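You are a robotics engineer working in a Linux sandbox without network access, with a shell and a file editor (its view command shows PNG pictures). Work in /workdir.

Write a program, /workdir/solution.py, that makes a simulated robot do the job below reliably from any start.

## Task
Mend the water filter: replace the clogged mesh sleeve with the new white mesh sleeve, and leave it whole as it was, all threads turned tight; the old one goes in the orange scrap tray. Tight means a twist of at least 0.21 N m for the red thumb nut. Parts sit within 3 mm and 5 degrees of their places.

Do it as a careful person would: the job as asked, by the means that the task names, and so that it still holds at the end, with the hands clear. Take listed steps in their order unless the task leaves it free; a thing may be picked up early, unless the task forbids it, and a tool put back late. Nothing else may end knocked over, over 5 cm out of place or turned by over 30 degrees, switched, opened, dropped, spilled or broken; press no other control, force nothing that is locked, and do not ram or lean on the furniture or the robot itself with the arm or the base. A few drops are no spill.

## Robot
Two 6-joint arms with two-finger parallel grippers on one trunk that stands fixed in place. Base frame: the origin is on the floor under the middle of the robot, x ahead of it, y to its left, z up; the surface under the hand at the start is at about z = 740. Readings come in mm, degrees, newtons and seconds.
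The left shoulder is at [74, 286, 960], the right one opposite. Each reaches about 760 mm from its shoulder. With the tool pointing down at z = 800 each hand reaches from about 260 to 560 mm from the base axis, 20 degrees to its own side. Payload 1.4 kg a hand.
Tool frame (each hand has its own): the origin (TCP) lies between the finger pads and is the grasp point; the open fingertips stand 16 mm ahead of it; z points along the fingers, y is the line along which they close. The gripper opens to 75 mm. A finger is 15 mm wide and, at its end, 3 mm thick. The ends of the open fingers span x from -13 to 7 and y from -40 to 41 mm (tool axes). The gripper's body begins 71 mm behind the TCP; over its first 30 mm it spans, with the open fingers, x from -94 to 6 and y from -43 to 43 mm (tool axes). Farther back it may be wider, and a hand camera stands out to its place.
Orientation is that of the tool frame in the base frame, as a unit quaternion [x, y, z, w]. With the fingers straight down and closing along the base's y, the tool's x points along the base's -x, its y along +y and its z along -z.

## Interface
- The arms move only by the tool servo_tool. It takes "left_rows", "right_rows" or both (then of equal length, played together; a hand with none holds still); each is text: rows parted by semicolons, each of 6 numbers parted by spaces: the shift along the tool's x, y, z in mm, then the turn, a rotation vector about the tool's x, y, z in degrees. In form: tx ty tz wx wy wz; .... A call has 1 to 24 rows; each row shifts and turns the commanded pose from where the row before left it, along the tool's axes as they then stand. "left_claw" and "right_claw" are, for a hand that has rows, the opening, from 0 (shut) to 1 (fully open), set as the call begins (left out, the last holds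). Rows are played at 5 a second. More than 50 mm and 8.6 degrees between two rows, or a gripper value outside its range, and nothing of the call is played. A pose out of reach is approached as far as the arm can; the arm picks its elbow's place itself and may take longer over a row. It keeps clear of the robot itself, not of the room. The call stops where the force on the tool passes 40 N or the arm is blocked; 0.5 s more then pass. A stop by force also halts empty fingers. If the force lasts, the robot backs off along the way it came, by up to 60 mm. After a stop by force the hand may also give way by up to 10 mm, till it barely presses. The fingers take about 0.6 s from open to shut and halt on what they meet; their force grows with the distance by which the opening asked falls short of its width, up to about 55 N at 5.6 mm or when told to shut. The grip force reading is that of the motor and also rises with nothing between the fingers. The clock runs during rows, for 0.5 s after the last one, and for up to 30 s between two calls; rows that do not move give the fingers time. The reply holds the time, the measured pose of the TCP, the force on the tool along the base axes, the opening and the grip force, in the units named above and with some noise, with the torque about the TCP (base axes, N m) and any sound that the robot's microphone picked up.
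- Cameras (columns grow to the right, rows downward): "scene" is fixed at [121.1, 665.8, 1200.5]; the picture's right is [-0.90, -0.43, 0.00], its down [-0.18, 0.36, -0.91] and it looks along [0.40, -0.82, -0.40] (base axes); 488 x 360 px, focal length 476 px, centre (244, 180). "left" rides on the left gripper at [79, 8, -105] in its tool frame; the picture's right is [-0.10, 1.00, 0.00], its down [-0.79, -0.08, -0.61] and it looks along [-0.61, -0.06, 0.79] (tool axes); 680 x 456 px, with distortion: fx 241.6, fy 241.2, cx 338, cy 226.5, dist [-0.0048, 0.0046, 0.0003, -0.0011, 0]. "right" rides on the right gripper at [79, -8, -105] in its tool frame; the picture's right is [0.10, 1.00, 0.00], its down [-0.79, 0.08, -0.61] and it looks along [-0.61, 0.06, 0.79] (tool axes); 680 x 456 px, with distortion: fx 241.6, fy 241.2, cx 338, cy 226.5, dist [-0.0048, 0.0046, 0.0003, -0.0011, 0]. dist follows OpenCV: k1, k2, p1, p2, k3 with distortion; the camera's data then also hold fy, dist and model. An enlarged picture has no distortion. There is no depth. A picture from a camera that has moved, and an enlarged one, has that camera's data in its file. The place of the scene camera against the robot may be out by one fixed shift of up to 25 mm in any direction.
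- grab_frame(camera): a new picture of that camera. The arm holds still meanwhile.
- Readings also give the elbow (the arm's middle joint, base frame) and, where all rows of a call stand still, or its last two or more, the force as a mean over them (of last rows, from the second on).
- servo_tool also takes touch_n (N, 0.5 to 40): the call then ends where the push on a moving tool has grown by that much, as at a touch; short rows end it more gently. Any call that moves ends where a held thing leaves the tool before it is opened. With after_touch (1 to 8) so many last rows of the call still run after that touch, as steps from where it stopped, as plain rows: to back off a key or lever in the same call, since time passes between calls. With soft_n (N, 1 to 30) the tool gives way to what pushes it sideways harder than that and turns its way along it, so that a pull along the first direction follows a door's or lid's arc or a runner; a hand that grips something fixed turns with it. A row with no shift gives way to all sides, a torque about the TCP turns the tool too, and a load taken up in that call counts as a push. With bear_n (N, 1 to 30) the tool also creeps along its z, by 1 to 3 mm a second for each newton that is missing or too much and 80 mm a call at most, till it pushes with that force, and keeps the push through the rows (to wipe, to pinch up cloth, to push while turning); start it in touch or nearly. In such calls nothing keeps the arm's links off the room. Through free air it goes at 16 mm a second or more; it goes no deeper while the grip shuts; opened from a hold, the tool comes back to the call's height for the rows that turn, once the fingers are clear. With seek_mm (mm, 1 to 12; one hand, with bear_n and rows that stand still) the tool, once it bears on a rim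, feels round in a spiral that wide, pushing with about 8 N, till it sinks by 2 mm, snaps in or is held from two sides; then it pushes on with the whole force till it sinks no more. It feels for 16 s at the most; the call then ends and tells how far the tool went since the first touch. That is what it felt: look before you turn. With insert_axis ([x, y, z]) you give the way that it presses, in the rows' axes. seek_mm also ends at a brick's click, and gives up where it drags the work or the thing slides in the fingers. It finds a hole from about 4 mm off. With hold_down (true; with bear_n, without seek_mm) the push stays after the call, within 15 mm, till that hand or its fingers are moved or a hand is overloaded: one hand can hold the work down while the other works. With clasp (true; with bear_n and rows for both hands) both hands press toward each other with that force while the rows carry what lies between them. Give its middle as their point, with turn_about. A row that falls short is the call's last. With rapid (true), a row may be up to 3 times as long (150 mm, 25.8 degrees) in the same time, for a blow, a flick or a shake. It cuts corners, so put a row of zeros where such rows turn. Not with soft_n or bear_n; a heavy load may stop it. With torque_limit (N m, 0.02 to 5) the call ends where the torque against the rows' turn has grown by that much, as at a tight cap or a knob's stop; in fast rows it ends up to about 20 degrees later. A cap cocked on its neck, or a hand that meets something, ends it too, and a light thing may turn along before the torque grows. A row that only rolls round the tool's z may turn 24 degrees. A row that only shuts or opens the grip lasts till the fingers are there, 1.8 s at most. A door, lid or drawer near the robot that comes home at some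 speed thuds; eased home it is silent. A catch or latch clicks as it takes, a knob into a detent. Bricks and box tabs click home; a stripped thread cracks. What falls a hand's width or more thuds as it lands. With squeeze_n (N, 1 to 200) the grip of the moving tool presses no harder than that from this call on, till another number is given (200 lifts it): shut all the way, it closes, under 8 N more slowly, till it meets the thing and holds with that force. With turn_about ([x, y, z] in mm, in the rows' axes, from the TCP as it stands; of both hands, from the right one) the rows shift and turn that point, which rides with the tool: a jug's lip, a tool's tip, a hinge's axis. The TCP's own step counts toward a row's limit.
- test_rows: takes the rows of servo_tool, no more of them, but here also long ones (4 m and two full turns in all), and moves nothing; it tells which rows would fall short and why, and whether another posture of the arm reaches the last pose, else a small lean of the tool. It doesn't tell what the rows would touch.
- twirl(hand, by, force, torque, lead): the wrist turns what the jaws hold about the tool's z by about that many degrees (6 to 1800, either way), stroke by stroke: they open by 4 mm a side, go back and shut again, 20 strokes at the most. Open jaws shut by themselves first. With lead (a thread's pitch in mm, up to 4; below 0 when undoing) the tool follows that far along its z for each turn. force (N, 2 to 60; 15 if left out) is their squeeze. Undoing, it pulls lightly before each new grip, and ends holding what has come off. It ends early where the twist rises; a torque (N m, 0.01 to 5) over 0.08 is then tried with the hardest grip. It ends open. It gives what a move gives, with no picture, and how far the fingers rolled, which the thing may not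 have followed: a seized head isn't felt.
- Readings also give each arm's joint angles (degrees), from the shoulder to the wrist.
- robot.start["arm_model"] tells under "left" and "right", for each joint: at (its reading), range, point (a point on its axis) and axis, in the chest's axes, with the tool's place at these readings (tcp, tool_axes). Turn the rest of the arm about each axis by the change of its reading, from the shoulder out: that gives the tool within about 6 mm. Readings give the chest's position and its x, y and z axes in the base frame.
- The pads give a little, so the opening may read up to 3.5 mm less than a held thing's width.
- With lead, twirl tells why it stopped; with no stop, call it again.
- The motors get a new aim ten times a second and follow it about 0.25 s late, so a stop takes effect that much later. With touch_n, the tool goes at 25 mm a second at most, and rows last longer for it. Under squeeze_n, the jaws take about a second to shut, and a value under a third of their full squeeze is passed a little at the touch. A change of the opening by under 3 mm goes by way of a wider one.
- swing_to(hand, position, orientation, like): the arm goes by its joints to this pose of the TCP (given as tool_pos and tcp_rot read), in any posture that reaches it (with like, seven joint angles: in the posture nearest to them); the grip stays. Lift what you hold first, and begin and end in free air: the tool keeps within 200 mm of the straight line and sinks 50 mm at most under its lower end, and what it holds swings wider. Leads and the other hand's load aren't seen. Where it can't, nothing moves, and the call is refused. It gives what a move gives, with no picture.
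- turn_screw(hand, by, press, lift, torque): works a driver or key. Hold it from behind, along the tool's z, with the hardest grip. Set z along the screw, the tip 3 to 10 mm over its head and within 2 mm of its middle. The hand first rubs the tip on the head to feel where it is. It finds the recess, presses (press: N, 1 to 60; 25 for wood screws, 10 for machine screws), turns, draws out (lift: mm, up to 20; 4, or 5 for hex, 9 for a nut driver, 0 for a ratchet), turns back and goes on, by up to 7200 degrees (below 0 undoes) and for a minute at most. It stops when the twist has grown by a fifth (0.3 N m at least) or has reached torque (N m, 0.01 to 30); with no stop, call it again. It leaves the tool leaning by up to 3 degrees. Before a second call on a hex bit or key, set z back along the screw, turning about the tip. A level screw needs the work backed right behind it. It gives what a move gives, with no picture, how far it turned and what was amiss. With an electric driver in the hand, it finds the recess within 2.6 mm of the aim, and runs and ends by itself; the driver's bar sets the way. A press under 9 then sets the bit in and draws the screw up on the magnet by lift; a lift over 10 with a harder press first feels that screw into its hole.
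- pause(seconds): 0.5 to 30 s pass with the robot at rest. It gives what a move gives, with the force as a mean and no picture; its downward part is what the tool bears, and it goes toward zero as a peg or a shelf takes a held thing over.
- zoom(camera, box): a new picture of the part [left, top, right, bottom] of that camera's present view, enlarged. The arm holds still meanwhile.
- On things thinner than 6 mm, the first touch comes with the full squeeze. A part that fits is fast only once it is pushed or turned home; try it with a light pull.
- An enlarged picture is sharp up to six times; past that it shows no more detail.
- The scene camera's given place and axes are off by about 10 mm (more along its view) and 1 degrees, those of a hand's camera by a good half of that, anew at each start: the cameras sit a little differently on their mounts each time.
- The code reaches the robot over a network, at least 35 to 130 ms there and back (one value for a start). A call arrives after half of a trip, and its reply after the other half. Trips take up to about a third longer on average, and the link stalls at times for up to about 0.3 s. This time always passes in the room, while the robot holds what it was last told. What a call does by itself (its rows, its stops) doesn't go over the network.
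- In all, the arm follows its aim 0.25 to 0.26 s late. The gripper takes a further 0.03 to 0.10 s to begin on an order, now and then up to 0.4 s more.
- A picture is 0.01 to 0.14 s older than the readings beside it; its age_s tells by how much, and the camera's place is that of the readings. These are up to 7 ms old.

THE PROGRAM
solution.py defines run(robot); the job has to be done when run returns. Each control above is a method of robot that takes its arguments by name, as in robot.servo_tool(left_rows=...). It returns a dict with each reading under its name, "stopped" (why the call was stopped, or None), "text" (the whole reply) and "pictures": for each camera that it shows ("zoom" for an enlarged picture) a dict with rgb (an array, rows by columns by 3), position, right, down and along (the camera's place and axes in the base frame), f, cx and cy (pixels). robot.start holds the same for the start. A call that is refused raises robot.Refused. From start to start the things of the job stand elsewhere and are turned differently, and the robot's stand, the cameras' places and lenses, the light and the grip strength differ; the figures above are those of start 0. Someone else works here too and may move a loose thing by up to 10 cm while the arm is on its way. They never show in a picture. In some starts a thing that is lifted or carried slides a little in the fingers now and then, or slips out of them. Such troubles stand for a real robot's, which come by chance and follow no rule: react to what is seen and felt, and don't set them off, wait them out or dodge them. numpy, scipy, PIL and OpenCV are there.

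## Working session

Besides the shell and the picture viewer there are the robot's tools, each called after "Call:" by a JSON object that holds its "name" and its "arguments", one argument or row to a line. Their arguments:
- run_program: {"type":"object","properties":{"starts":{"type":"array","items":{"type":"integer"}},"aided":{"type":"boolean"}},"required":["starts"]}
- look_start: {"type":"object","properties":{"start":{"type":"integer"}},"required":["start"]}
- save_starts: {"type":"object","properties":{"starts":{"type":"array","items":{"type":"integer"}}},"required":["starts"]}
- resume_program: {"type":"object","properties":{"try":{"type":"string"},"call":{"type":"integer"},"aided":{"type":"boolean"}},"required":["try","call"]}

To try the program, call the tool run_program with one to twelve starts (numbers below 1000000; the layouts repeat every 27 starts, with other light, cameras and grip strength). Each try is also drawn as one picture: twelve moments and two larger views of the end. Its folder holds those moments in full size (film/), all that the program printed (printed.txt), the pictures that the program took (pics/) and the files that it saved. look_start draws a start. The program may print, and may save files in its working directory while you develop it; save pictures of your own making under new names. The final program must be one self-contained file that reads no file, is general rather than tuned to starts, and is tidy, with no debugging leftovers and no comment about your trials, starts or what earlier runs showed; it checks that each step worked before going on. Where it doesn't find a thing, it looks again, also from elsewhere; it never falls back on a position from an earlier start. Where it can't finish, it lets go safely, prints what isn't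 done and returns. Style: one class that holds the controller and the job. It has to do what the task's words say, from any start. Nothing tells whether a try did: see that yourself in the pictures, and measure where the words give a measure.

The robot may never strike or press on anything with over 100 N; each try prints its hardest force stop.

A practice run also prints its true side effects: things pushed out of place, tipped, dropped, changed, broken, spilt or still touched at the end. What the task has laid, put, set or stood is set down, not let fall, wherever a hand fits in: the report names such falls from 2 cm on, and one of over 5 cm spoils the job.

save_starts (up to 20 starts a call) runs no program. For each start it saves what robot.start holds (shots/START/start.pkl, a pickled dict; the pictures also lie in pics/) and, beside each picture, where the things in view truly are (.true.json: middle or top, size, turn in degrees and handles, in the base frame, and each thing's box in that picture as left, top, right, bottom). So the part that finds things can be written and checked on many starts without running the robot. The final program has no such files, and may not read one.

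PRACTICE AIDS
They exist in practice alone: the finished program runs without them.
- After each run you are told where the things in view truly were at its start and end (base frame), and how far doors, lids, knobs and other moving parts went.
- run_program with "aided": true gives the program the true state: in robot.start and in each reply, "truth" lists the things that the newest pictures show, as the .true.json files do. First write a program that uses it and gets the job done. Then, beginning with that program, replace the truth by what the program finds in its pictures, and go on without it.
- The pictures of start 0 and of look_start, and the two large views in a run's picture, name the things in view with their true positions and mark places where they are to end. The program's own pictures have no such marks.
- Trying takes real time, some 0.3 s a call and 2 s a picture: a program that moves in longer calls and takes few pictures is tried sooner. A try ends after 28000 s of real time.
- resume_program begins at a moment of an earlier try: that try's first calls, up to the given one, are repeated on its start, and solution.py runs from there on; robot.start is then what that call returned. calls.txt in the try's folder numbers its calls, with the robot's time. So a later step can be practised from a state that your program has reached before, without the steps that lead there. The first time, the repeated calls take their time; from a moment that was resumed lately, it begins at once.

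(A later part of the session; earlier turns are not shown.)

```bash
cd /workdir; cat src/e_job.py; cat dev/harness.py
```

```text
    def sight_fingers(self, arm):
        """Measures how the camera sits on the hand from the outline of the fingers."""
        tips = np.array([[x, y, z] for x, z in ((6, 16), (6, -30), (-40, -25)) for y in (-1, 1)], float)
        view = self.look(arm, apply(self.tool(arm), tips * [1, arm.opening / 2 + 8, 1]), 14)
        fits = [fit_edges(view, lambda T: finger_edges(view, T), pose((0, 0, nearer)) @ inv(true_mount(arm, arm.errors)),
                          DOUBT[12:], 15, 0.8) for nearer in (0, -9, 9)]
        fit = max(fits, key=lambda f: f.share)
        if fit.share > 0.7:
            self.learn(arm, fit, None)
        return fit.share > 0.7

    def place_of(self, thing):
        if thing.arm:
            return self.tool(thing.arm) @ thing.grasp
        return thing.T if thing.seat is None else self.filter @ pose(thing.seat)

    def bodies(self, without=()):
        """The filter's body and all parts whose places are known, as (solids, pose)."""
        return [(BODY, self.filter)] + [(t.solids, self.place_of(t)) for t in self.things.values()
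                                        if t.name not in without and self.place_of(t) is not None]

    def fit_body(self, view, solids, T, sigma, slack, others=()):
        """Fits a body that is near the pose T to a picture; the result's place is its pose in the room."""
        back = inv(view.camera)
        others = [(body, back @ place) for body, place in others]
        fit = fit_edges(view, lambda guess: solid_edges(view, solids, guess, others), back @ T, sigma, slack)
        fit.place = view.camera @ fit.T
        return fit

    def assembly(self):
        """The solids of the filter with all that sits on it."""
        return BODY + [s for t in self.things.values() if t.seat is not None for s in moved(t.solids, np.array(t.seat))]

    def sight_filter(self, arm, slack=6, view=None):
        solids = self.assembly()
        view = view or self.look(arm, apply(self.filter, corners_of(solids)), slack)
        others = [(t.solids, self.place_of(t)) for t in self.things.values() if t.arm]
        fit = self.fit_body(view, solids, self.filter, [slack] * 3 + [slack / 4] * 3, slack, others)
        if fit.share > 0.6:
            self.learn(arm, fit, self.filter)
        return fit

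    def find_filter(self, arm):
        """Looks for two red nuts the right way apart, and tries the whole filter's outline there."""
        solids = self.assembly()
        spots = peaks(disc_score(*top_view(self.look(arm), TABLE + 82, *AREA), "red", 8, 21), 0.3, 8) + AREA[0]
        pairs = [(a, b) for a in spots for b in spots if a[1] > b[1] and abs(np.linalg.norm(a - b) - 2 * STUD_Y) < 25]
        for a, b in pairs[:4]:
            guess = upright(np.append((a + b) / 2, TABLE), np.arctan2(b[0] - a[0], a[1] - b[1]) / DEG)
            view = self.look(arm, apply(guess, corners_of(solids)), 25)
            fit = self.fit_body(view, solids, guess, [25] * 3 + [6] * 3, 20)
            if fit.share > 0.6 and lean_of(fit.place) < 12:
                if self.filter is None:
                    self.filter = upright(np.append(fit.place[:2, 3], TABLE), yaw_of(fit.place))
                self.learn(arm, fit, self.filter)
                return True
        return False

    def locate(self, arm, thing, guess, slack=8):
        """Measures a part that stands near the guess; tells whether it is there."""
        view = self.look(arm, apply(guess, corners_of(thing.solids)), slack + 6)
        sigma = [slack, slack, 2, 0.7, 0.7, 0.01 if thing.round else slack]
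        fit = self.fit_body(view, thing.solids, guess, sigma, slack, self.bodies([thing.name]))
        if fit.share > 0.6:
            thing.T = upright(fit.place[:3, 3], yaw_of(fit.place))
        return fit.share > 0.6

    def spot(self, arm, thing, view):
        """Searches a wide picture for a part standing on the table, and checks the likely places closely."""
        colour, height, on, offs = thing.mark
        tint, seen = top_view(view, TABLE + height, *AREA)
        score = np.mean([disc_score(tint, seen, colour, on, off) for off in offs], 0)
        for place in peaks(score, 0.3, 4) + AREA[0]:
            if distance_to(self.bodies([thing.name]), np.array([[*place, TABLE + 5]])) < 5:
                continue
            for yaw in [0] if thing.round else range(0, 180, 20):
                if self.locate(arm, thing, upright((*place, TABLE), yaw), 12):
                    return True
        return False

    def measure_grasp(self, thing):
        """Measures how a part sits in the fingers; tells whether it is still there."""
        arm = thing.arm
        view = self.look(arm, apply(self.place_of(thing), corners_of(thing.solids)), 12)
        fit = self.fit_body(view, thing.solids, self.place_of(thing), [3, 3, 4, 2, 2, 0.01 if thing.round else 3], 5)
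        if fit.share > 0.55:
            thing.grasp = true_mount(arm, arm.errors) @ fit.T
        return fit.share > 0.55

    # ------------------------------------------------------------ planning

    def clearance(self, tool, opening, without=(), load=None):
        points = hand_points(opening) if load is None else np.vstack([hand_points(opening), load])
        return distance_to(self.bodies(without) + [(SLAB, np.eye(4))], apply(tool, points))

    def grasp_pose(self, thing, T, yaw, tilt):
        return hand_pose(T[:3, 3] + [0, 0, thing.grip], yaw, tilt) @ pose((0, 0, -thing.depth))

    def merit(self, arm, thing, tool, top):
        """How well the arm can work at this pose and rise from it to the height top; below 0 if it can't."""
        low = self.solve(arm, tool)
        if self.room(arm, low) < 2:
            return -1.0
        room = min(self.room(arm, low), self.room(arm, self.solve(arm, raised(tool, max(top - tool[2, 3], 20)), low)))
        clear = min(self.clearance(raised(tool, z), thing.width + 16, [thing.name]) for z in (0, 25, 50))
        if room < 2 or clear < 3:
            return -1.0
        return min(room, 15) / 15 + min(clear, 20) / 20 - abs(low[5]) / 400

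    def best_yaw(self, arm, thing, T, tilt, yaws=None):
        towards = T[:2, 3] - arm.points[0, :2]
        if yaws is None:
            yaws = np.arctan2(towards[1], towards[0]) / DEG + np.arange(-105, 106, 15)
        top = max(T[2, 3] + 60, TABLE + 110) + thing.grip
        return max((self.merit(arm, thing, self.grasp_pose(thing, T, yaw, tilt), top), yaw) for yaw in yaws)

    def free_places(self, thing, near):
        """Bare places on the table for a part, the nearest to this point first."""
        depth = cv2.distanceTransform(np.pad(self.bare, 1).astype(np.uint8), cv2.DIST_L2, 5)[1:-1, 1:-1]
        corners, bodies, places = corners_of(thing.solids)[:, :2], self.bodies([thing.name]), []
        for cell in np.argwhere(depth[::15, ::15] > thing.width / 2 + 10) * 15:
            for yaw in [0] if thing.round else (0, 45, 90, -45):
                T = upright((*(cell + AREA[0]), TABLE), yaw_of(self.filter) + yaw)
                foot = apply(T, np.column_stack([corners, np.full(len(corners), 3)]))
                cells = np.clip(foot[:, :2] - AREA[0], 0, np.array(depth.shape) - 1).astype(int)
                gap = min(depth[tuple(cells.T)].min() + 15, distance_to(bodies, foot))
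                if gap > 25:
                    places.append((np.linalg.norm(T[:2, 3] - near) + abs(yaw) - 4 * min(gap, 55), len(places), T))
        return [T for _, _, T in sorted(places)]

    # ------------------------------------------------------------ carrying

    def held(self, arm):
        return next((t for t in self.things.values() if t.arm is arm), None)

    def travel(self, arm, goal, **options):
        """Goes to the goal from above, no higher than the things on the way call for."""
        self.make_room(arm)
        thing = self.held(arm)
        load = apply(thing.grasp, corners_of(thing.solids)) if thing else None
        start, opening = self.tool(arm, arm.want), max(arm.opening, options.get("opening", 0))
        for height in np.arange(min(start[2, 3], goal[2, 3]), TABLE + 300, 15):
            ends = [self.solve(arm, raised(start, max(height - start[2, 3], 0)), arm.want),
                    self.solve(arm, raised(goal, max(height - goal[2, 3], 0)))]
            if min(self.room(arm, q) for q in ends) < -4:
                break
            tools = [self.tool(arm, ends[0] + share * (ends[1] - ends[0])) for share in np.linspace(0, 1, 24)]
            lowest = min(apply(T, [[0, 0, 17]] if load is None else load)[:, 2].min() for T in tools)
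            if lowest > TABLE + 18 and all(self.clearance(T, opening, [thing and thing.name], load) > 14 for T in tools):
                if height > start[2, 3] + 1:
                    self.glide(arm, tools[0], 25, rest=0)
                self.swing(arm, ends[1], **options)
                if height > goal[2, 3] + 1:
                    self.glide(arm, goal, 25)
                return
        raise RuntimeError("there is no clear way for the %s arm" % arm.hand)

    def make_room(self, arm):
        """Parks the other arm out of this one's way."""
        arm.parked = False
        for other in self.arms.values():
            if other is not arm and not other.parked:
                self.park(other)

    def park(self, arm):
        tool = self.tool(arm, arm.want)
        for height in (200, 170, 140):
            if tool[2, 3] < TABLE + height and self.room(arm, self.solve(arm, raised(tool, TABLE + height - tool[2, 3]), arm.want)) > -4:
                self.lift(arm, TABLE + height - tool[2, 3], 25, rest=0)
                break
        self.swing(arm, self.solve(arm, hand_pose((270, HANDS[arm.hand] * 400, TABLE + 250), 0, 15)), rest=0)
        arm.parked = True

    def shut_on(self, arm, thing):
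        """Shuts the fingers on a part; tells whether they hold something of its width."""
        self.grip(arm, 0)
        return -4.5 < arm.opening - thing.width < 2.5

    def take(self, arm, thing):
        thing.grasp, thing.arm, thing.seat = inv(self.tool(arm)) @ self.place_of(thing), arm, None

    def lower(self, arm, way, beyond=9.0):
        """Lowers the hand by this way and somewhat beyond; tells how far above the way's end it was stopped."""
        end = self.tool(arm)[2, 3] - way
        self.lift(arm, -way - beyond, 4)
        return self.tool(arm)[2, 3] - end

    def let_go(self, thing):
        arm = thing.arm
        self.glide(arm, raised(self.tool(arm), -2))
        place = self.place_of(thing)
        thing.T, thing.arm = upright(place[:3, 3], yaw_of(place)), None
        self.grip(arm, min(thing.width + 16, FULL_OPENING))
        self.lift(arm, 45)

    def set_down(self, thing, T):
        """Stands a held part at this place; the tool keeps its lean."""
        arm = thing.arm
        self.travel(arm, raised(T, 25) @ inv(thing.grasp))
        self.measure_grasp(thing)
        self.glide(arm, raised(T, 8) @ inv(thing.grasp), 10)
        way = self.place_of(thing)[2, 3] - T[2, 3]
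        for _ in range(3):
            if self.lower(arm, way) > -5:
                break
            way = 0
        self.let_go(thing)

    def put_aside(self, thing):
        arm, now = thing.arm, self.place_of(thing)
        tool = self.tool(arm)
        tilt, turn = 180 - lean_of(tool), yaw_of(tool) + 180 - yaw_of(now)
        for T in self.free_places(thing, now[:2, 3] - [110, 0])[:60]:
            yaws = None if thing.round else yaw_of(T) + turn + np.array([0, 180])
            merit, yaw = self.best_yaw(arm, thing, T, tilt, yaws)
            if merit > 1.3:
                return self.set_down(thing, upright(T[:3, 3], yaw - turn))
        raise RuntimeError("there is no free place for the " + thing.name)

    # ------------------------------------------------------------ the nuts

    def stroke_range(self, arm, nut, stud):
        """The widest run of yaws over which the arm can turn a nut on this stud."""
        towards = stud[:2, 3] - arm.points[0, :2]
        yaws = np.arctan2(towards[1], towards[0]) / DEG + np.arange(-120, 121, 5)
        best, run, q = [], [], None
        for yaw in yaws:
            tool = self.grasp_pose(nut, stud, yaw, NUT_TILT)
            q = self.solve(arm, tool, q)
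            high = None if q is None else self.solve(arm, raised(tool, 25), q)
            run = run + [yaw] if min(self.room(arm, q), self.room(arm, high)) > 3 else []
            best = max(best, run, key=len)
        return (best[0], best[-1]) if best else (0, 0)

    def stroke(self, arm, nut, T, yaws, climb, opening):
        """Sets the fingers, then turns the hand about the nut's axis between two yaws, rising by climb."""
        count = int(abs(yaws[1] - yaws[0]) / 20) + 2
        even = np.arange(1, count + 1) / count
        path = [arm.want]
        for share in (even + np.sin(even * np.pi / 2) ** 2) / 2:
            tool = self.grasp_pose(nut, raised(T, share * climb), yaws[0] + share * (yaws[1] - yaws[0]), NUT_TILT)
            path.append(self.solve(arm, tool, path[-1]))
        return self.follow(arm, path, rest=0, opening=opening, rapid=True)

    def nut_plan(self, nut, stud):
        spans = [(self.stroke_range(arm, nut, stud), arm) for arm in self.arms.values()]
        return max(spans, key=lambda s: min(s[0][1] - s[0][0], 200) - np.linalg.norm(stud[:2, 3] - s[1].points[0, :2]) / 10)

    def unscrew(self, nut):
        stud = self.place_of(nut)
        (low, high), arm = self.nut_plan(nut, stud)
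        loose, climb = nut.width + 8, PITCH * (high - low) / 360
        self.travel(arm, raised(self.grasp_pose(nut, stud, low, NUT_TILT), 55), opening=loose)
        self.sight_filter(arm)
        self.aim(arm, self.grasp_pose(nut, raised(stud, 18), low, NUT_TILT), tolerance=1.5)
        self.glide(arm, self.grasp_pose(nut, stud, low, NUT_TILT), 6)
        for rise in np.arange(0, 14, climb):
            T = raised(stud, rise)
            self.stroke(arm, nut, T, (low, high), climb, 0)
            T = raised(T, climb)
            if rise + climb > 5.5:
                before = self.tool(arm)[2, 3]
                self.lift(arm, 11, rest=0)
                if self.tool(arm)[2, 3] > before + 5:
                    nut.seat, nut.T = None, raised(T, self.tool(arm)[2, 3] - before)
                    self.take(arm, nut)
                    self.lift(arm, 22, 8)
                    return
                self.glide(arm, self.grasp_pose(nut, T, high, NUT_TILT), rest=0)
            self.stroke(arm, nut, T, (high, low), 0, loose)
        raise RuntimeError("the %s does not come off" % nut.name)

    # ------------------------------------------------------------ the job

    def get_bearings(self, arm):
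        """Calibrates the arm on its fingers and on the filter, and looks over the table."""
        side = HANDS[arm.hand]
        self.make_room(arm)
        found = fingers = 0
        for x, y, yaw in ((330, 130, -20), (300, 40, 0), (360, 180, -60), (380, 60, 30)):
            self.swing(arm, self.solve(arm, hand_pose((x, side * y, TABLE + 230), side * yaw, 0)), opening=30)
            for opening in (30, FULL_OPENING) if fingers < 2 else ():
                if abs(arm.opening - opening) > 3:
                    self.grip(arm, opening)
                fingers += self.sight_fingers(arm)
            found = found or (fingers and self.find_filter(arm))
            if found and fingers >= 2:
                break
        else:
            raise RuntimeError("the filter was not found")
        for x, y, z, yaw in ((0, 50, 175, 50), (10, 50, 160, -80), (-40, 70, 150, -20)):
            for tilt in (12, 22, 32):
                q = self.solve(arm, hand_pose(apply(self.filter, (x, side * y, z)), side * yaw, tilt))
                if self.room(arm, q) > 2:
                    self.swing(arm, q)
                    self.sight_filter(arm, 15)
                    break
        for x, y, yaw in ((380, 60, 0), (270, 130, 0)):
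            self.swing(arm, self.solve(arm, hand_pose((x, side * y, TABLE + 260), side * yaw, 0)))
            view = self.look(arm)
            self.bare |= bare_table(view)
            if self.things["new sleeve"].T is None:
                self.spot(arm, self.things["new sleeve"], view)
import pickle, sys, os, time, numpy as np, cv2
import job
from job import *
np.set_printoptions(linewidth=200,suppress=True,precision=2)
class Proxy:
    def __init__(s,r,n=0): s.r=r;s.n=n;s.start=r.start;s.Refused=r.Refused;s.truth=r.start.get('truth');s.log=[];s.last=r.start
    def __getattr__(s,name):
        f=getattr(s.r,name)
        def call(**kw):
            s.n+=1;out=f(**kw)
            if name in('zoom','grab_frame'): s.truth=out.get('truth')
            if 'left_tool_pos' in out: s.last=out
            s.log.append((s.n,name,kw,{k:v for k,v in out.items() if k!='pictures'}))
            if out.get('stopped'): print('  #%d STOPPED'%s.n,out['stopped'])
            for l in out.get('text','').split('\n'):
                if any(w in l for w in('sound','heard','thud','click','crack')): print('  #%d'%s.n,l)
            return out
        return call
    def things(s,*names):
        t=s.truth
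        if isinstance(t,dict): t=t.get('things',[])
        return [(x['name'],x.get('centre'),x.get('yaw'),x.get('tilt')) for x in t or [] if not names or any(n in x['name'] for n in names)]
PX=[None]
def draw(view,fit):
    im=view.rgb.copy()
    if hasattr(view,'hidden'):
        c,_=cv2.findContours(view.hidden,cv2.RETR_LIST,cv2.CHAIN_APPROX_SIMPLE);cv2.drawContours(im,c,-1,(90,90,200),1)
    if hasattr(fit,'edges'):
        for u,g,sg in zip(fit.edges.pixels,fit.good,fit.edges.signed):
            cv2.circle(im,tuple((u*16).astype(int)),16,((0,255,0) if sg else (0,255,255)) if g else (255,0,255),-1,cv2.LINE_AA,4)
    cv2.putText(im,'%.2f'%fit.share,(5,450),0,.6,(255,255,0),2)
    return im
_fit=job.fit_edges;CNT={}
def fit_logged(view,*a,**k):
    fit=_fit(view,*a,**k)
    if PX[0] is not None:
        n=getattr(view,'n',PX[0].n);CNT[n]=CNT.get(n,0)+1
        cv2.imwrite('fit_%03d_%d.jpg'%(n,CNT[n]),draw(view,fit)[...,::-1])
    return fit
job.fit_edges=fit_edges=fit_logged
class Dev(Job):
    def look(s,arm,*a,**k):
        v=Job.look(s,arm,*a,**k);v.n=s.robot.n
        pickle.dump(dict(hand=arm.hand,f=v.f,centre=v.centre,opening=v.opening,camera=v.camera,q=arm.q,sense=arm.sense,errors=arm.errors,mount=true_mount(arm,arm.errors),filter=s.filter,truth=s.robot.truth),open('view_%03d.pkl'%v.n,'wb'));cv2.imwrite('view_%03d.png'%v.n,v.rgb[...,::-1])
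        return v
    def mark(s,name):
        print('MARK',name,'call',s.robot.n,'t',s.robot.last['time'])
        pickle.dump((s.robot.n,{k:v for k,v in vars(s).items() if k!='robot'}),open('mark_%s.pkl'%name,'wb'))
    def show(s,arm,tag=''):
        T=s.tool(arm);off=unstep(inv(forward(arm,arm.want))@forward(arm,arm.q));W=s.tool(arm,arm.want)
        print('#%d'%s.robot.n,tag,arm.hand,'tcp',T[:3,3],'off',T[:3,3]-W[:3,3],off[3:],'lag',arm.order-arm.q,'F',arm.force,'M',arm.moment,'op',arm.opening,s.robot.last[arm.hand+'_finger_force'])
def begin(robot,cls=Dev,resume=None):
    p=PX[0]=Proxy(robot)
    if resume is None: return cls(p)
    p.n,state=pickle.load(open('/workdir/runs/%s/mark_%s.pkl'%resume,'rb'))
    j=cls.__new__(cls);vars(j).update(state);j.robot=p;return j
def finish(j): pickle.dump(j.robot.log,open('log.pkl','wb'))
def load_view(run,n):
    import glob
    d=pickle.load(open('/workdir/runs/%s/view_%03d.pkl'%(run,n),'rb'));v=Bag(**d)
    v.rgb=cv2.imread('/workdir/runs/%s/view_%03d.png'%(run,n))[...,::-1].copy()
    v.smooth=cv2.GaussianBlur(v.rgb.astype('f'),(0,0),.7);v.size=np.array(v.rgb.shape[1::-1]);v.hidden=finger_mask(v,inv(v.mount));v.n=n
    return v
def tile(ims,out='/workdir/dev/m.png',cols=3,scale=1):
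    h=max(i.shape[0] for i in ims);w=max(i.shape[1] for i in ims);rows=(len(ims)+cols-1)//cols
    M=np.zeros((h*rows,w*cols,3),'uint8')
    for k,i in enumerate(ims): M[(k//cols)*h:(k//cols)*h+i.shape[0],(k%cols)*w:(k%cols)*w+i.shape[1]]=i
    cv2.imwrite(out,cv2.resize(M,None,fx=scale,fy=scale,interpolation=cv2.INTER_AREA)[...,::-1])
```

```bash
cd /workdir; for s in 1 5 16; do echo == $s; cat runs/012_start$s/printed.txt | cut -c1-220; ls runs/012_start$s | tr '\n' ' '; done; cat runs/012_start1/calls.txt | cut -c1-200 | head -120
```

```text
== 1
left [ 15.16 -11.75   4.18   0.31   0.19  -1.33   0.18   0.4    0.9    1.56   0.26   1.69   0.06  -0.89   3.94   0.01  -0.84   0.39] 7
right [ -1.93 -11.57   7.82  -0.3    0.45  -1.41  -0.94   0.79   0.51  -0.84  -0.5   -1.28  -0.14  -3.09  -0.93  -0.23   0.07  -0.32] 6
[444.92  44.79 740.  ] -1.8941429156061294 [[   1.      0.      0.    431.88]
 [  -0.      1.      0.   -124.05]
 [   0.      0.      1.    739.64]
 [   0.      0.      0.      1.  ]]
MARK cal call 57 t 70.3
right nut right False
  #87 STOPPED stopped in row 11 (right hand): the force on the tool passed its limit at 40 N (the readings are from after the stop); the commanded pose is now the measured one
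[485.5  -24.12 858.92]
MARK r call 90 t 168.3
left nut left False
[309.8  120.09 738.06]
MARK l call 124 t 261.6
1.997623403217459 -31.89414291560613 20 left
#130  left tcp [442.13  46.66 831.93] off [-2.18  1.57 -2.95] [ 0.28  0.89 -0.61] lag [ 0.46  0.53  0.48 -1.02  0.57 -0.57] F [0.4 0.4 0.6] M [ 0.06  0.03 -0.01] op 75.1 0.0
False
#131  left tcp [443.87  48.54 831.29] off [-0.44  3.44 -3.59] [-0.65  0.66 -0.64] lag [ 0.44  0.55  0.24 -0.6  -0.37 -0.63] F [-0.5  1.4  1.9] M [0.05 0.04 0.2 ] op 51.4 50.7
MARK cov call 131 t 274.1
#132  left tcp [441.08  48.9  835.45] off [ -3.25   3.75 -17.43] [-0.35  1.55 -1.03] lag [ 0.38 -2.73 -2.07  2.32 -0.07 -1.06] F [ -1.    0.7 -12.2] M [-0.13 -0.18  0.16] op 50.7 45.6
  #134 STOPPED stopped in row 4 (left hand): the held thing left the tool; the commanded pose is now the measured one
#134  left tcp [451.82  42.73 864.77] off [ 7.54 -2.33 -6.1 ] [-0.53 -1.17 -0.46] lag [ 0.35 -2.01 -0.92  3.16 -0.33 -0.49] F [-0.9  0.1  1.2] M [ 0.01  0.03 -0.01] op 0.2 37.3
#136  left tcp [447.35  45.49 869.5 ] off [  3.07   0.43 -19.38] [-0.53  0.41 -0.3 ] lag [ 0.27 -3.04 -2.17  3.86 -0.32 -0.41] F [ 0.  -0.1 -0.7] M [-0.04 -0.04  0.02] op 0.2 37.3
#138  left tcp [447.81  45.34 886.85] off [  3.62   0.41 -20.03] [-0.5   0.52 -0.31] lag [ 0.3  -3.05 -2.27  3.86 -0.28 -0.38] F [ 0.7 -0.6 -0.5] M [-0.05 -0.03  0.  ] op 0.2 36.8
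False
  #141 STOPPED stopped in row 5 (left hand): the force on the tool passed its limit at 40 N (the readings are from after the stop); the commanded pose is now the measured one
MARK open call 148 t 301.9
MARK seen call 160 t 316.2
bare.png calls.txt film film.png fit_003_1.jpg fit_003_2.jpg fit_003_3.jpg fit_005_1.jpg fit_005_2.jpg fit_005_3.jpg fit_007_1.jpg fit_008_1.jpg fit_009_1.jpg fit_011_1.jpg fit_011_2.jpg fit_011_3.jpg fit_013_1.jpg fit_013_2.jpg fit_013_3.jpg fit_015_1.jpg fit_016_1.jpg fit_017_1.jpg fit_018_1.jpg fit_021_1.jpg fit_022_1.jpg fit_023_1.jpg fit_025_1.jpg fit_028_1.jpg fit_030_1.jpg fit_033_1.jpg fit_038_1.jpg fit_038_2.jpg fit_038_3.jpg fit_040_1.jpg fit_040_2.jpg fit_040_3.jpg fit_042_1.jpg fit_043_1.jpg fit_046_1.jpg fit_048_1.jpg fit_051_1.jpg fit_053_1.jpg fit_059_1.jpg fit_082_1.jpg fit_085_1.jpg fit_095_1.jpg fit_116_1.jpg fit_119_1.jpg fit_127_1.jpg fit_140_1.jpg fit_142_1.jpg log.pkl mark_cal.pkl mark_cov.pkl mark_l.pkl mark_open.pkl mark_r.pkl mark_seen.pkl pics printed.txt solution.py view_003.pkl view_003.png view_005.pkl view_005.png view_006.pkl view_006.png view_007.pkl view_007.png view_008.pkl view_008.png view_009.pkl view_009.png view_011.pkl view_011.png view_013.pkl view_013.png view_014.pkl view_014.png view_015.pkl view_015.png view_016.pkl view_016.png view_017.pkl view_017.png view_018.pkl view_018.png view_020.pkl view_020.png view_021.pkl view_021.png view_022.pkl view_022.png view_023.pkl view_023.png view_025.pkl view_025.png view_028.pkl view_028.png view_030.pkl view_030.png view_032.pkl view_032.png view_033.pkl view_033.png view_035.pkl view_035.png view_038.pkl view_038.png view_040.pkl view_040.png view_041.pkl view_041.png view_042.pkl view_042.png view_043.pkl view_043.png view_045.pkl view_045.png view_046.pkl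 view_046.png view_048.pkl view_048.png view_051.pkl view_051.png view_053.pkl view_053.png view_055.pkl view_055.png view_057.pkl view_057.png view_059.pkl view_059.png view_082.pkl view_082.png view_085.pkl view_085.png view_095.pkl view_095.png view_116.pkl view_116.png view_119.pkl view_119.png view_127.pkl view_127.png view_133.pkl view_133.png view_135.pkl view_135.png view_137.pkl view_137.png view_139.pkl view_139.png view_140.pkl view_140.png view_142.pkl view_142.png view_151.pkl view_151.png view_153.pkl view_153.png view_156.pkl view_156.png view_158.pkl view_158.png view_160.pkl view_160.png == 5
left [  4.75 -15.9    3.61   0.52   0.29   0.35   0.59   1.15  -1.02   1.9    2.33   0.41  -0.92  -4.39  -0.3    0.1   -0.25  -0.52] 5
right [ -1.41 -14.12   5.98   0.09   0.39  -0.25  -0.76   0.12   0.85  -0.78  -0.74  -1.83   3.94   1.42  -5.85   0.42   0.07   0.16] 6
[ 439.99 -108.01  740.  ] -0.1866907659748051 [[  1.     0.     0.   579.61]
 [ -0.     1.     0.   -68.74]
 [  0.     0.     1.   738.62]
 [  0.     0.     0.     1.  ]]
MARK cal call 53 t 69.6
  #61 STOPPED stopped in row 8 (right hand): the held thing left the tool; the commanded pose is now the measured one
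right nut right False
  #85 STOPPED stopped in row 1 (right hand): the force on the tool passed its limit at 40 N (the readings are from after the stop); the commanded pose is now the measured one
[ 358.54 -186.71  740.1 ]
MARK r call 86 t 159.7
left nut right False
[324.05 -68.22 745.17]
MARK l call 121 t 254.8
1.9991960429308142 29.813309234025194 10 right
#128  right tcp [ 444.01 -113.52  834.99] off [ 5.3  -7.16  0.01] [-7.28  3.39  1.98] lag [ 3.67 -2.97  6.86 -6.7   7.34  1.63] F [-1.2  2.5  2.2] M [-0.04  0.09 -0.01] op 74.8 1.5
False
#129  right tcp [ 442.12 -110.14  834.71] off [ 2.43 -1.96 -0.26] [-8.08  3.29  2.14] lag [ 3.24 -2.85  6.49 -6.33  8.1   1.06] F [-1.5  4.3  5.1] M [-0.43 -0.21 -0.02] op 61.6 52.1
MARK cov call 129 t 270.2
#130  right tcp [ 442.17 -113.08  840.09] off [  2.61  -5.13 -12.88] [-7.4   4.19  1.73] lag [ 3.38 -6.28  4.83 -3.94  7.4   1.68] F [-6.5  3.8 -8.9] M [-0.47 -0.46 -0.03] op 60.0 45.8
#132  right tcp [ 443.15 -115.38  845.06] off [  3.8   -7.81 -25.92] [-6.82  5.06  1.34] lag [ 3.54 -7.92  4.57 -2.93  6.8   2.31] F [ -6.1   2.1 -13.9] M [-0.24 -0.26  0.05] op 59.0 51.1
#134  right tcp [ 448.92 -125.76  848.96] off [ 10.22 -19.39 -40.02] [-4.97  6.25  1.56] lag [ 4.58 -9.94  4.84 -2.35  5.    3.13] F [ -4.7  -0.4 -18.4] M [-0.08 -0.21 -0.01] op 58.3 46.9
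#136  right tcp [ 455.03 -131.76  855.97] off [ 16.33 -25.4  -51.01] [-4.13  6.82  1.87] lag [  5.34 -11.57   5.17  -1.59   4.22   3.58] F [ -3.6  -1.6 -21.4] M [ 0.01 -0.17 -0.02] op 58.3 47.4
False
  #143 STOPPED stopped in row 8 (right hand): the force on the tool passed its limit at 42 N (the readings are from after the stop); the commanded pose is now the measured one
MARK open call 146 t 298.9
MARK seen call 158 t 321.0
bare.png calls.txt film film.png fit_003_1.jpg fit_003_2.jpg fit_003_3.jpg fit_005_1.jpg fit_005_2.jpg fit_005_3.jpg fit_007_1.jpg fit_008_1.jpg fit_009_1.jpg fit_010_1.jpg fit_013_1.jpg fit_014_1.jpg fit_017_1.jpg fit_018_1.jpg fit_019_1.jpg fit_020_1.jpg fit_023_1.jpg fit_026_1.jpg fit_028_1.jpg fit_031_1.jpg fit_032_1.jpg fit_033_1.jpg fit_038_1.jpg fit_038_2.jpg fit_038_3.jpg fit_040_1.jpg fit_040_2.jpg fit_040_3.jpg fit_042_1.jpg fit_044_1.jpg fit_047_1.jpg fit_049_1.jpg fit_055_1.jpg fit_078_1.jpg fit_081_1.jpg fit_090_1.jpg fit_113_1.jpg fit_116_1.jpg fit_124_1.jpg fit_138_1.jpg fit_141_1.jpg log.pkl mark_cal.pkl mark_cov.pkl mark_l.pkl mark_open.pkl mark_r.pkl mark_seen.pkl pics printed.txt solution.py view_003.pkl view_003.png view_005.pkl view_005.png view_006.pkl view_006.png view_007.pkl view_007.png view_008.pkl view_008.png view_009.pkl view_009.png view_010.pkl view_010.png view_012.pkl view_012.png view_013.pkl view_013.png view_014.pkl view_014.png view_016.pkl view_016.png view_017.pkl view_017.png view_018.pkl view_018.png view_019.pkl view_019.png view_020.pkl view_020.png view_022.pkl view_022.png view_023.pkl view_023.png view_026.pkl view_026.png view_028.pkl view_028.png view_030.pkl view_030.png view_031.pkl view_031.png view_032.pkl view_032.png view_033.pkl view_033.png view_035.pkl view_035.png view_038.pkl view_038.png view_040.pkl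 view_040.png view_041.pkl view_041.png view_042.pkl view_042.png view_044.pkl view_044.png view_047.pkl view_047.png view_049.pkl view_049.png view_051.pkl view_051.png view_053.pkl view_053.png view_055.pkl view_055.png view_078.pkl view_078.png view_081.pkl view_081.png view_090.pkl view_090.png view_113.pkl view_113.png view_116.pkl view_116.png view_124.pkl view_124.png view_131.pkl view_131.png view_133.pkl view_133.png view_135.pkl view_135.png view_137.pkl view_137.png view_138.pkl view_138.png view_141.pkl view_141.png view_149.pkl view_149.png view_151.pkl view_151.png view_154.pkl view_154.png view_156.pkl view_156.png view_158.pkl view_158.png == 16
left [-20.9   10.51   4.26   0.37   0.13  -2.08   1.03   0.81  -0.72  -2.25   0.94   3.03  -2.8    2.97  -1.06   0.06   0.51  -0.22] 6
right [-15.07  -2.84   7.45  -1.05  -0.12  -3.23  -0.48   0.81   0.91  -2.01  -1.51  -3.06   3.97   2.68  -3.18  -0.36   0.19   0.23] 6
[377.24  12.45 740.  ] -2.868175983887412 [[  1.    -0.     0.   487.04]
 [  0.     1.     0.   -86.93]
 [  0.     0.     1.   737.79]
 [  0.     0.     0.     1.  ]]
MARK cal call 44 t 59.4
right nut right False
  #99 STOPPED stopped in row 2 (right hand): the force on the tool passed its limit at 43 N (the readings are from after the stop); the commanded pose is now the measured one
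  #102 STOPPED stopped in row 6 (right hand): the force on the tool passed its limit at 44 N (the readings are from after the stop); the commanded pose is now the measured one
[ 376.79  -10.55 1024.  ]
MARK r call 105 t 218.8
left nut left False
  #135 STOPPED stopped in row 6 (left hand): the force on the tool passed its limit at 46 N (the readings are from after the stop); the commanded pose is now the measured one
  #138 STOPPED stopped in row 6 (left hand): the force on the tool passed its limit at 43 N (the readings are from after the stop); the commanded pose is now the measured one
[282.93 101.85 821.32]
MARK l call 141 t 323.4
1.9825693204433945 -32.86817598388741 10 left
Traceback (most recent call last):
  File "solution.py", line 5, in run
    try: go(j)
         ~~^^^
  File "solution.py", line 17, in go
    g=j.grasp_pose(t,T,yaw,tilt);j.travel(a,raised(g,65),opening=75);j.sight_filter(a);j.aim(a,raised(g,38),tolerance=2);j.glide(a,g,8);j.show(a)
                                 ~~~~~~~~^^^^^^^^^^^^^^^^^^^^^^^^^^^
  File "/workdir/dev/job.py", line 815, in travel
    raise RuntimeError("there is no clear way for the %s arm" % arm.hand)
RuntimeError: there is no clear way for the left arm
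bare.png calls.txt film film.png fit_003_1.jpg fit_003_2.jpg fit_003_3.jpg fit_005_1.jpg fit_005_2.jpg fit_005_3.jpg fit_007_1.jpg fit_009_1.jpg fit_012_1.jpg fit_014_1.jpg fit_017_1.jpg fit_018_1.jpg fit_019_1.jpg fit_020_1.jpg fit_023_1.jpg fit_026_1.jpg fit_026_2.jpg fit_026_3.jpg fit_028_1.jpg fit_028_2.jpg fit_028_3.jpg fit_030_1.jpg fit_031_1.jpg fit_032_1.jpg fit_034_1.jpg fit_037_1.jpg fit_039_1.jpg fit_042_1.jpg fit_046_1.jpg fit_097_1.jpg fit_100_1.jpg fit_110_1.jpg fit_132_1.jpg fit_136_1.jpg log.pkl mark_cal.pkl mark_l.pkl mark_r.pkl pics printed.txt solution.py view_003.pkl view_003.png view_005.pkl view_005.png view_006.pkl view_006.png view_007.pkl view_007.png view_009.pkl view_009.png view_012.pkl view_012.png view_014.pkl view_014.png view_016.pkl view_016.png view_017.pkl view_017.png view_018.pkl view_018.png view_019.pkl view_019.png view_020.pkl view_020.png view_022.pkl view_022.png view_023.pkl view_023.png view_026.pkl view_026.png view_028.pkl view_028.png view_029.pkl view_029.png view_030.pkl view_030.png view_031.pkl view_031.png view_032.pkl view_032.png view_034.pkl view_034.png view_037.pkl view_037.png view_039.pkl view_039.png view_041.pkl view_041.png view_042.pkl view_042.png view_044.pkl view_044.png view_046.pkl view_046.png view_097.pkl view_097.png view_100.pkl view_100.png view_110.pkl view_110.png view_132.pkl view_132.png view_136.pkl view_136.png 1 1.4 s servo_tool
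2 3.2 s servo_tool
3 3.2 s zoom
4 5.2 s servo_tool
5 5.3 s zoom
6 5.5 s zoom
7 5.9 s zoom
8 6.2 s zoom
9 6.5 s zoom
10 8.6 s servo_tool
11 8.7 s zoom
12 10.5 s servo_tool
13 10.6 s zoom
14 10.8 s zoom
15 11.2 s zoom
16 11.5 s zoom
17 11.7 s zoom
18 12.0 s zoom
19 15.9 s servo_tool
20 16.0 s zoom
21 16.3 s zoom
22 16.6 s zoom
23 16.8 s zoom
24 22.4 s servo_tool
25 22.5 s zoom
26 28.1 s servo_tool
27 29.7 s servo_tool
28 29.8 s zoom
29 33.5 s servo_tool
30 33.5 s zoom
31 36.2 s servo_tool
32 36.3 s zoom
33 36.8 s zoom
34 39.2 s servo_tool
35 39.3 s zoom
36 42.8 s servo_tool
37 45.7 s servo_tool
38 45.8 s zoom
39 47.6 s servo_tool
40 47.7 s zoom
41 47.9 s zoom
42 48.2 s zoom
43 48.5 s zoom
44 50.7 s servo_tool
45 50.7 s zoom
46 51.0 s zoom
47 54.2 s servo_tool
48 54.3 s zoom
49 60.0 s servo_tool
50 61.5 s servo_tool
51 61.6 s zoom
52 65.2 s servo_tool
53 65.3 s zoom
54 67.2 s servo_tool
55 67.3 s zoom
56 70.3 s servo_tool
57 70.3 s zoom
58 74.8 s servo_tool
59 74.9 s zoom
60 77.4 s servo_tool
61 79.6 s servo_tool
62 81.6 s servo_tool
63 83.6 s servo_tool
64 86.6 s servo_tool
65 90.2 s servo_tool
66 94.2 s servo_tool
67 97.8 s servo_tool
68 106.5 s servo_tool
69 110.1 s servo_tool
70 113.7 s servo_tool
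71 117.3 s servo_tool
72 121.1 s servo_tool
73 124.7 s servo_tool
74 128.4 s servo_tool
75 132.0 s servo_tool
76 136.0 s servo_tool
77 139.6 s servo_tool
78 143.7 s servo_tool
79 147.5 s servo_tool
80 148.5 s servo_tool
81 150.3 s servo_tool
82 150.3 s zoom
83 156.2 s servo_tool
84 157.3 s servo_tool
85 157.4 s zoom
86 158.8 s servo_tool
87 161.6 s servo_tool
88 165.0 s servo_tool
89 166.6 s servo_tool
90 168.3 s servo_tool
91 171.3 s servo_tool
92 175.5 s servo_tool
93 180.9 s servo_tool
94 181.9 s servo_tool
95 182.0 s zoom
96 184.2 s servo_tool
97 186.2 s servo_tool
98 188.2 s servo_tool
99 191.8 s servo_tool
100 195.6 s servo_tool
101 199.3 s servo_tool
102 202.9 s servo_tool
103 206.6 s servo_tool
104 210.2 s servo_tool
105 213.9 s servo_tool
106 217.5 s servo_tool
107 221.1 s servo_tool
108 224.8 s servo_tool
109 228.5 s servo_tool
110 232.1 s servo_tool
111 235.7 s servo_tool
112 239.3 s servo_tool
113 242.9 s servo_tool
114 243.9 s servo_tool
115 245.7 s servo_tool
116 245.7 s zoom
117 252.0 s servo_tool
118 253.9 s servo_tool
119 254.0 s zoom
120 255.4 s servo_tool
```

```bash
cd /workdir; cat runs/010_start14/solution.py; cat runs/010_start14/printed.txt | cut -c1-250; cat dev/ana.py dev/mont.py
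```

```text
import sys; sys.path.insert(0,'/workdir/dev')
from harness import *
def run(robot):
    j=begin(robot,resume=('008_start14','three'))
    try: go(j)
    finally: finish(j)
def go(j):
    a=j.arms['right'];F=j.filter
    def at(z,yaw,t=15): return hand_pose(apply(F,(0,-70,z)),yaw,t)@pose((0,0,-9))
    def nut(z):
        T=F@pose((0,-70,z));v=j.look(a,apply(T,corners_of(NUT)),20)
        oth=[(BODY+moved(COVER,np.array([0,0,55.])),inv(v.camera)@F)]
        f=fit_edges(v,lambda T:solid_edges(v,NUT,T,oth),inv(v.camera)@T,[3,3,3,1,1,1],4)
        p=(inv(F)@v.camera@f.T)[:3,3];print('nut',p,f.share);return p[2]
    def stroke(z0,z1,y0,y1,op,n=11):
        sh=(1-np.cos(np.arange(1,n+1)/n*np.pi))/2*.5+.5*np.arange(1,n+1)/n
        path=[a.want];q=a.want
        for s in sh:
            q=j.solve(a,at(z0+s*(z1-z0),y0+s*(y1-y0)),q);path.append(q)
        j.follow(a,path,rest=0,opening=op,rapid=True)
    z=64.7;lo,hi=-74,146
    j.glide(a,at(z+13,lo),opening=37);j.settle(a);j.show(a)
    for y in (-20,30,50,65,80,95,110,125,hi):
        j.glide(a,at(z+13,y),30);j.show(a,'slow %d'%y)
    z=nut(z)
    stroke(z+13,z+13,hi,lo,37);j.show(a,'back')
    for k in range(40):
        t0=time.time()
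        stroke(z+13,z+13.6,lo,hi,0);j.show(a,'turn');z+=0.6
        if z>68:
            h0=j.tool(a)[2,3]
            j.glide(a,at(z+13+10,hi),20,rest=0);rise=j.tool(a)[2,3]-h0;print('rise',rise)
            if rise>5: j.mark('off');nut(z+10);break
            j.glide(a,at(z+13,hi),20,rest=0)
        stroke(z+13,z+13,hi,lo,37);j.show(a,'back')
        if k%3==2: z=nut(z)
        print(k,z,time.time()-t0)
#89  right tcp [374.39 -67.22 823.44] off [-3.63 -1.94 -2.96] [ 0.84 -0.42 -0.48] lag [ 0.16  0.49  0.25  0.42 -0.23 -0.2 ] F [0.6 0.  0.9] M [ 0.01 -0.02 -0.01] op 37.3 0.0
#90 slow -20 right tcp [375.66 -66.53 825.28] off [-0.09 -0.94 -1.11] [ 0.24 -0.05 -0.2 ] lag [ 0.3  -1.16  0.42 -0.54 -0.37 -0.31] F [1.6 1.9 0.6] M [-0.05  0.   -0.02] op 37.3 0.1
#91 slow 30 right tcp [376.12 -69.22 826.26] off [ 1.   -2.94 -0.13] [ 0.63 -0.36  0.25] lag [-0.11 -0.65 -0.23  0.05 -0.83 -0.59] F [ 1.5  0.9 -0.3] M [ 0.   -0.01 -0.03] op 37.3 0.0
#92 slow 50 right tcp [377.74 -70.42 829.33] off [ 1.33 -2.3   2.94] [ 0.58  0.19 -0.04] lag [-0.16  1.05 -0.65  0.39 -0.78 -0.34] F [-1.3 -0.1  0. ] M [ 0.01 -0.05  0.  ] op 37.3 0.0
#93 slow 65 right tcp [378.36 -71.14 825.17] off [ 1.44 -2.69 -1.23] [0.21 0.46 0.09] lag [-0.03  0.64 -0.67  0.72 -0.55 -0.28] F [-0.9  0.4  0. ] M [ 0.03 -0.05 -0.05] op 37.3 0.0
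#94 slow 80 right tcp [378.35 -71.23 825.39] off [ 0.85 -2.6  -1.  ] [-0.07  0.71  0.11] lag [-0.09  0.53 -0.4   0.3  -0.6  -0.29] F [-1.7 -0.2  0.2] M [ 0.    0.02 -0.02] op 37.3 0.0
#95 slow 95 right tcp [379.09 -71.37 824.55] off [ 0.98 -2.71 -1.84] [-0.19  0.57  0.31] lag [-0.05  0.49 -0.55  0.57 -0.56 -0.45] F [-2.  -1.4  0.3] M [ 0.   -0.06  0.  ] op 37.3 0.0
#96 slow 110 right tcp [379.45 -71.36 825.02] off [ 0.75 -2.84 -1.37] [-0.26  0.34  0.05] lag [-0.01  0.72 -0.83  0.72 -0.45 -0.17] F [-2.5 -1.3  0.2] M [ 0.04 -0.03 -0.04] op 37.3 0.0
#97 slow 125 right tcp [379.92 -71.35 825.13] off [ 0.68 -3.11 -1.27] [-0.34  0.4   0.18] lag [-0.04  0.74 -0.85  0.73 -0.56 -0.33] F [-1.9 -0.9 -0.3] M [-0.04  0.   -0.01] op 37.3 0.0
#98 slow 146 right tcp [380.05 -68.75 825.56] off [ 0.21 -1.12 -0.84] [-0.29 -0.37  0.13] lag [ 0.05  0.6  -0.5   0.48  0.41 -0.28] F [ 0.1  0.3 -0.1] M [0.01 0.04 0.  ] op 37.3 0.0
nut [  0.39 -71.02  65.81] 0.9329268292682927
#100 back right tcp [377.13 -65.75 826.52] off [-1.05  0.   -0.99] [ 0.45 -0.21 -0.16] lag [ 0.15  0.62 -0.58  0.48 -0.22  0.46] F [ 0.1 -1.2  0.4] M [0.   0.01 0.04] op 37.3 0.2
#101 turn right tcp [378.57 -67.85 827.49] off [-0.19 -1.76 -0.61] [-0.34 -0.58  0.62] lag [ 0.14  0.58 -0.42  0.27  0.57 -0.64] F [-0.9  0.4 -0.4] M [ 0.01  0.06 -0.07] op 27.9 59.2
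#102 back right tcp [377.59 -68.03 827.87] off [-0.59 -2.27 -0.24] [ 0.49 -0.21  0.16] lag [ 0.43  0.89 -0.86  0.52 -0.24  0.42] F [-1.3 -2.5 -1.1] M [ 0.   -0.02  0.02] op 36.9 0.0
0 66.41024599749973 11.228177309036255
#103 turn right tcp [377.86 -67.11 828.41] off [-0.91 -1.02 -0.29] [-0.51 -0.91  0.19] lag [ 0.12  0.45 -0.13 -0.18  0.82 -0.15] F [-2.4 -1.  -0.4] M [ 0.04 -0.17 -0.06] op 28.3 59.4
#104 back right tcp [378.12 -66.94 828.65] off [-0.06 -1.19 -0.06] [ 0.46 -0.2  -0.07] lag [ 0.35  0.68 -0.45  0.34 -0.23  0.58] F [-0.3 -0.2  0. ] M [0.01 0.   0.03] op 37.3 0.2
1 67.01024599749972 9.732543230056763
#105 turn right tcp [376.93 -65.77 828.96] off [-1.83  0.32 -0.33] [-0.17 -0.52  0.74] lag [-0.21  0.84 -0.8   0.66  0.64 -1.17] F [-4.  -1.2  1.1] M [-0.06  0.11 -0.07] op 28.8 59.3
#106 back right tcp [377.41 -66.56 829.23] off [-0.77 -0.8  -0.08] [ 0.58 -0.28  0.15] lag [ 0.24  0.66 -0.42  0.16 -0.25  0.21] F [-2.5 -2.4  0.3] M [-0.04 -0.05  0.02] op 36.8 0.0
nut [ -1.7  -70.08  68.06] 0.8947368421052632
2 68.05580511801132 10.083356857299805
#108 turn right tcp [377.5  -66.56 829.98] off [-1.27 -0.47 -0.36] [-0.34 -0.83  0.39] lag [ 0.02  0.61 -0.42  0.18  0.83 -0.5 ] F [-3.3 -2.5  1.2] M [ 0.04 -0.06 -0.1 ] op 27.9 59.2
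rise 0.9356159466259442
#111 back right tcp [377.51 -66.35 830.11] off [-0.67 -0.59 -0.24] [ 0.58 -0.44 -0.01] lag [ 0.17  0.52 -0.23  0.03 -0.39  0.29] F [-1.3 -0.6  0. ] M [ 0.   -0.03  0.01] op 37.2 0.1
3 68.65580511801132 13.108232021331787
#112 turn right tcp [377.99 -66.98 830.58] off [-0.78 -0.89 -0.36] [-0.39 -0.69  0.51] lag [ 0.04  0.55 -0.31  0.13  0.67 -0.61] F [-2.  -0.9  0.4] M [ 0.06  0.02 -0.07] op 28.5 59.3
rise 1.2206401525880892
#115 back right tcp [377.02 -66.84 831.05] off [-1.16 -1.08  0.1 ] [ 0.56 -0.28 -0.01] lag [ 0.25  0.77 -0.58  0.22 -0.26  0.38] F [-3.3 -2.4  0.4] M [-0.04 -0.03  0.02] op 36.9 0.0
4 69.25580511801131 12.359228610992432
#116 turn right tcp [378.08 -66.95 831.89] off [-0.69 -0.86  0.35] [-0.48 -0.55  0.42] lag [-0.02  0.57 -0.18 -0.05  0.52 -0.57] F [-3.1 -2.2  0.7] M [ 0.03 -0.04 -0.08] op 28.3 59.0
rise 0.9133057218945169
#119 back right tcp [377.29 -66.82 832.13] off [-0.89 -1.07  0.58] [ 0.49 -0.7  -0.25] lag [ 0.11  0.62 -0.21 -0.13 -0.65  0.45] F [-3.1 -2.5  0.1] M [-0.01 -0.03  0.05] op 36.7 0.0
nut [ -1.51 -70.11  70.5 ] 0.9207317073170732
5 70.50480221508116 13.62807559967041
#121 turn right tcp [377.96 -67.08 832.84] off [-0.81 -0.99  0.05] [-0.55 -0.89 -0.06] lag [ 0.13  0.46 -0.07 -0.29  0.79  0.11] F [-4.  -2.6 -0.9] M [ 0.25 -0.31 -0.08] op 28.1 58.9
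rise 1.0744208054612727
#124 back right tcp [376.92 -67.04 833.16] off [-1.05 -1.61  0.36] [ 0.64 -0.19  0.03] lag [ 0.36  0.8  -0.57  0.16 -0.16  0.45] F [0.  0.4 0.5] M [-0.01 -0.05  0.05] op 37.0 0.0
6 71.10480221508115 13.076461553573608
#125 turn right tcp [379.02 -67.33 833.78] off [ 0.25 -1.24  0.39] [-0.14 -0.65  0.48] lag [ 0.17  0.68 -0.35  0.26  0.7  -0.51] F [2.4 1.5 0.8] M [-0.36  0.43 -0.05] op 28.8 59.1
rise 0.6545098046632347
#128 back right tcp [377.42 -66.71 833.89] off [-0.77 -0.96  0.48] [ 0.42 -0.46 -0.01] lag [ 0.18  0.77 -0.48  0.18 -0.46  0.32] F [ 0.1 -0.6  0. ] M [0.04 0.01 0.04] op 36.9 0.0
7 71.70480221508114 11.314232110977173
#129 turn right tcp [377.57 -67.68 834.56] off [-1.19 -1.59  0.57] [-0.28 -0.38 -0.23] lag [ 0.02  1.09 -1.02  0.51  0.42  0.05] F [-1.7 -1.2  0.1] M [ 0.02  0.02 -0.09] op 28.7 58.8
rise 11.22799756669474
MARK off call 130 t 232.4
nut [ -0.31 -70.83  83.28] 0.826530612244898
import pickle,sys
from job import *
np.set_printoptions(linewidth=220,suppress=True,formatter={'float':lambda x:'%5.2f'%x})
def trace(run,mark,hand):
    n,st=pickle.load(open('/workdir/runs/%s/mark_%s.pkl'%mark,'rb'));a=st['arms'][hand]
    aim=a.aim;o=a.order;q=a.q;out=[]
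    for n,name,kw,r in pickle.load(open('/workdir/runs/%s/log.pkl'%run,'rb')):
        if name!='servo_tool' or hand+'_rows' not in kw: continue
        O=[]
        for row in kw[hand+'_rows'].split(';'):
            aim=aim@step(np.array(row.split(),float));O.append(inverse(a,aim,o))
        q1=inverse(a,from_quaternion(r[hand+'_tool_pos'],r[hand+'_tcp_rot']),q)
        out.append((n,np.array(O),o,q,q1,r));o=O[-1];q=q1
    return a,out
if __name__=='__main__':
    a,out=trace('011_start14',('010_start14','off'),'right')
    for n,O,o,q,q1,r in out[:75]: print(n,'%2d'%len(O),'dord',O[-1]-o,'dq',q1-q,'lag',O[-1]-q1,r['right_force'])
import sys
from PIL import Image, ImageDraw
def mont(files,out,cols=3,scale=1.0):
    ims=[Image.open(f).convert('RGB') for f in files]
    w=int(max(i.width for i in ims)*scale); h=int(max(i.height for i in ims)*scale)
    rows=(len(ims)+cols-1)//cols
    M=Image.new('RGB',(w*cols,h*rows))
    for k,(i,f) in enumerate(zip(ims,files)):
        i=i.resize((int(i.width*scale),int(i.height*scale)),Image.LANCZOS)
        ImageDraw.Draw(i).text((3,3),'/'.join(f.split('/')[-3:]),fill=(255,255,0))
        M.paste(i,((k%cols)*w,(k//cols)*h))
    M.save(out)
if __name__=='__main__':
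    mont(sys.argv[4:],sys.argv[1],int(sys.argv[2]),float(sys.argv[3]))
```

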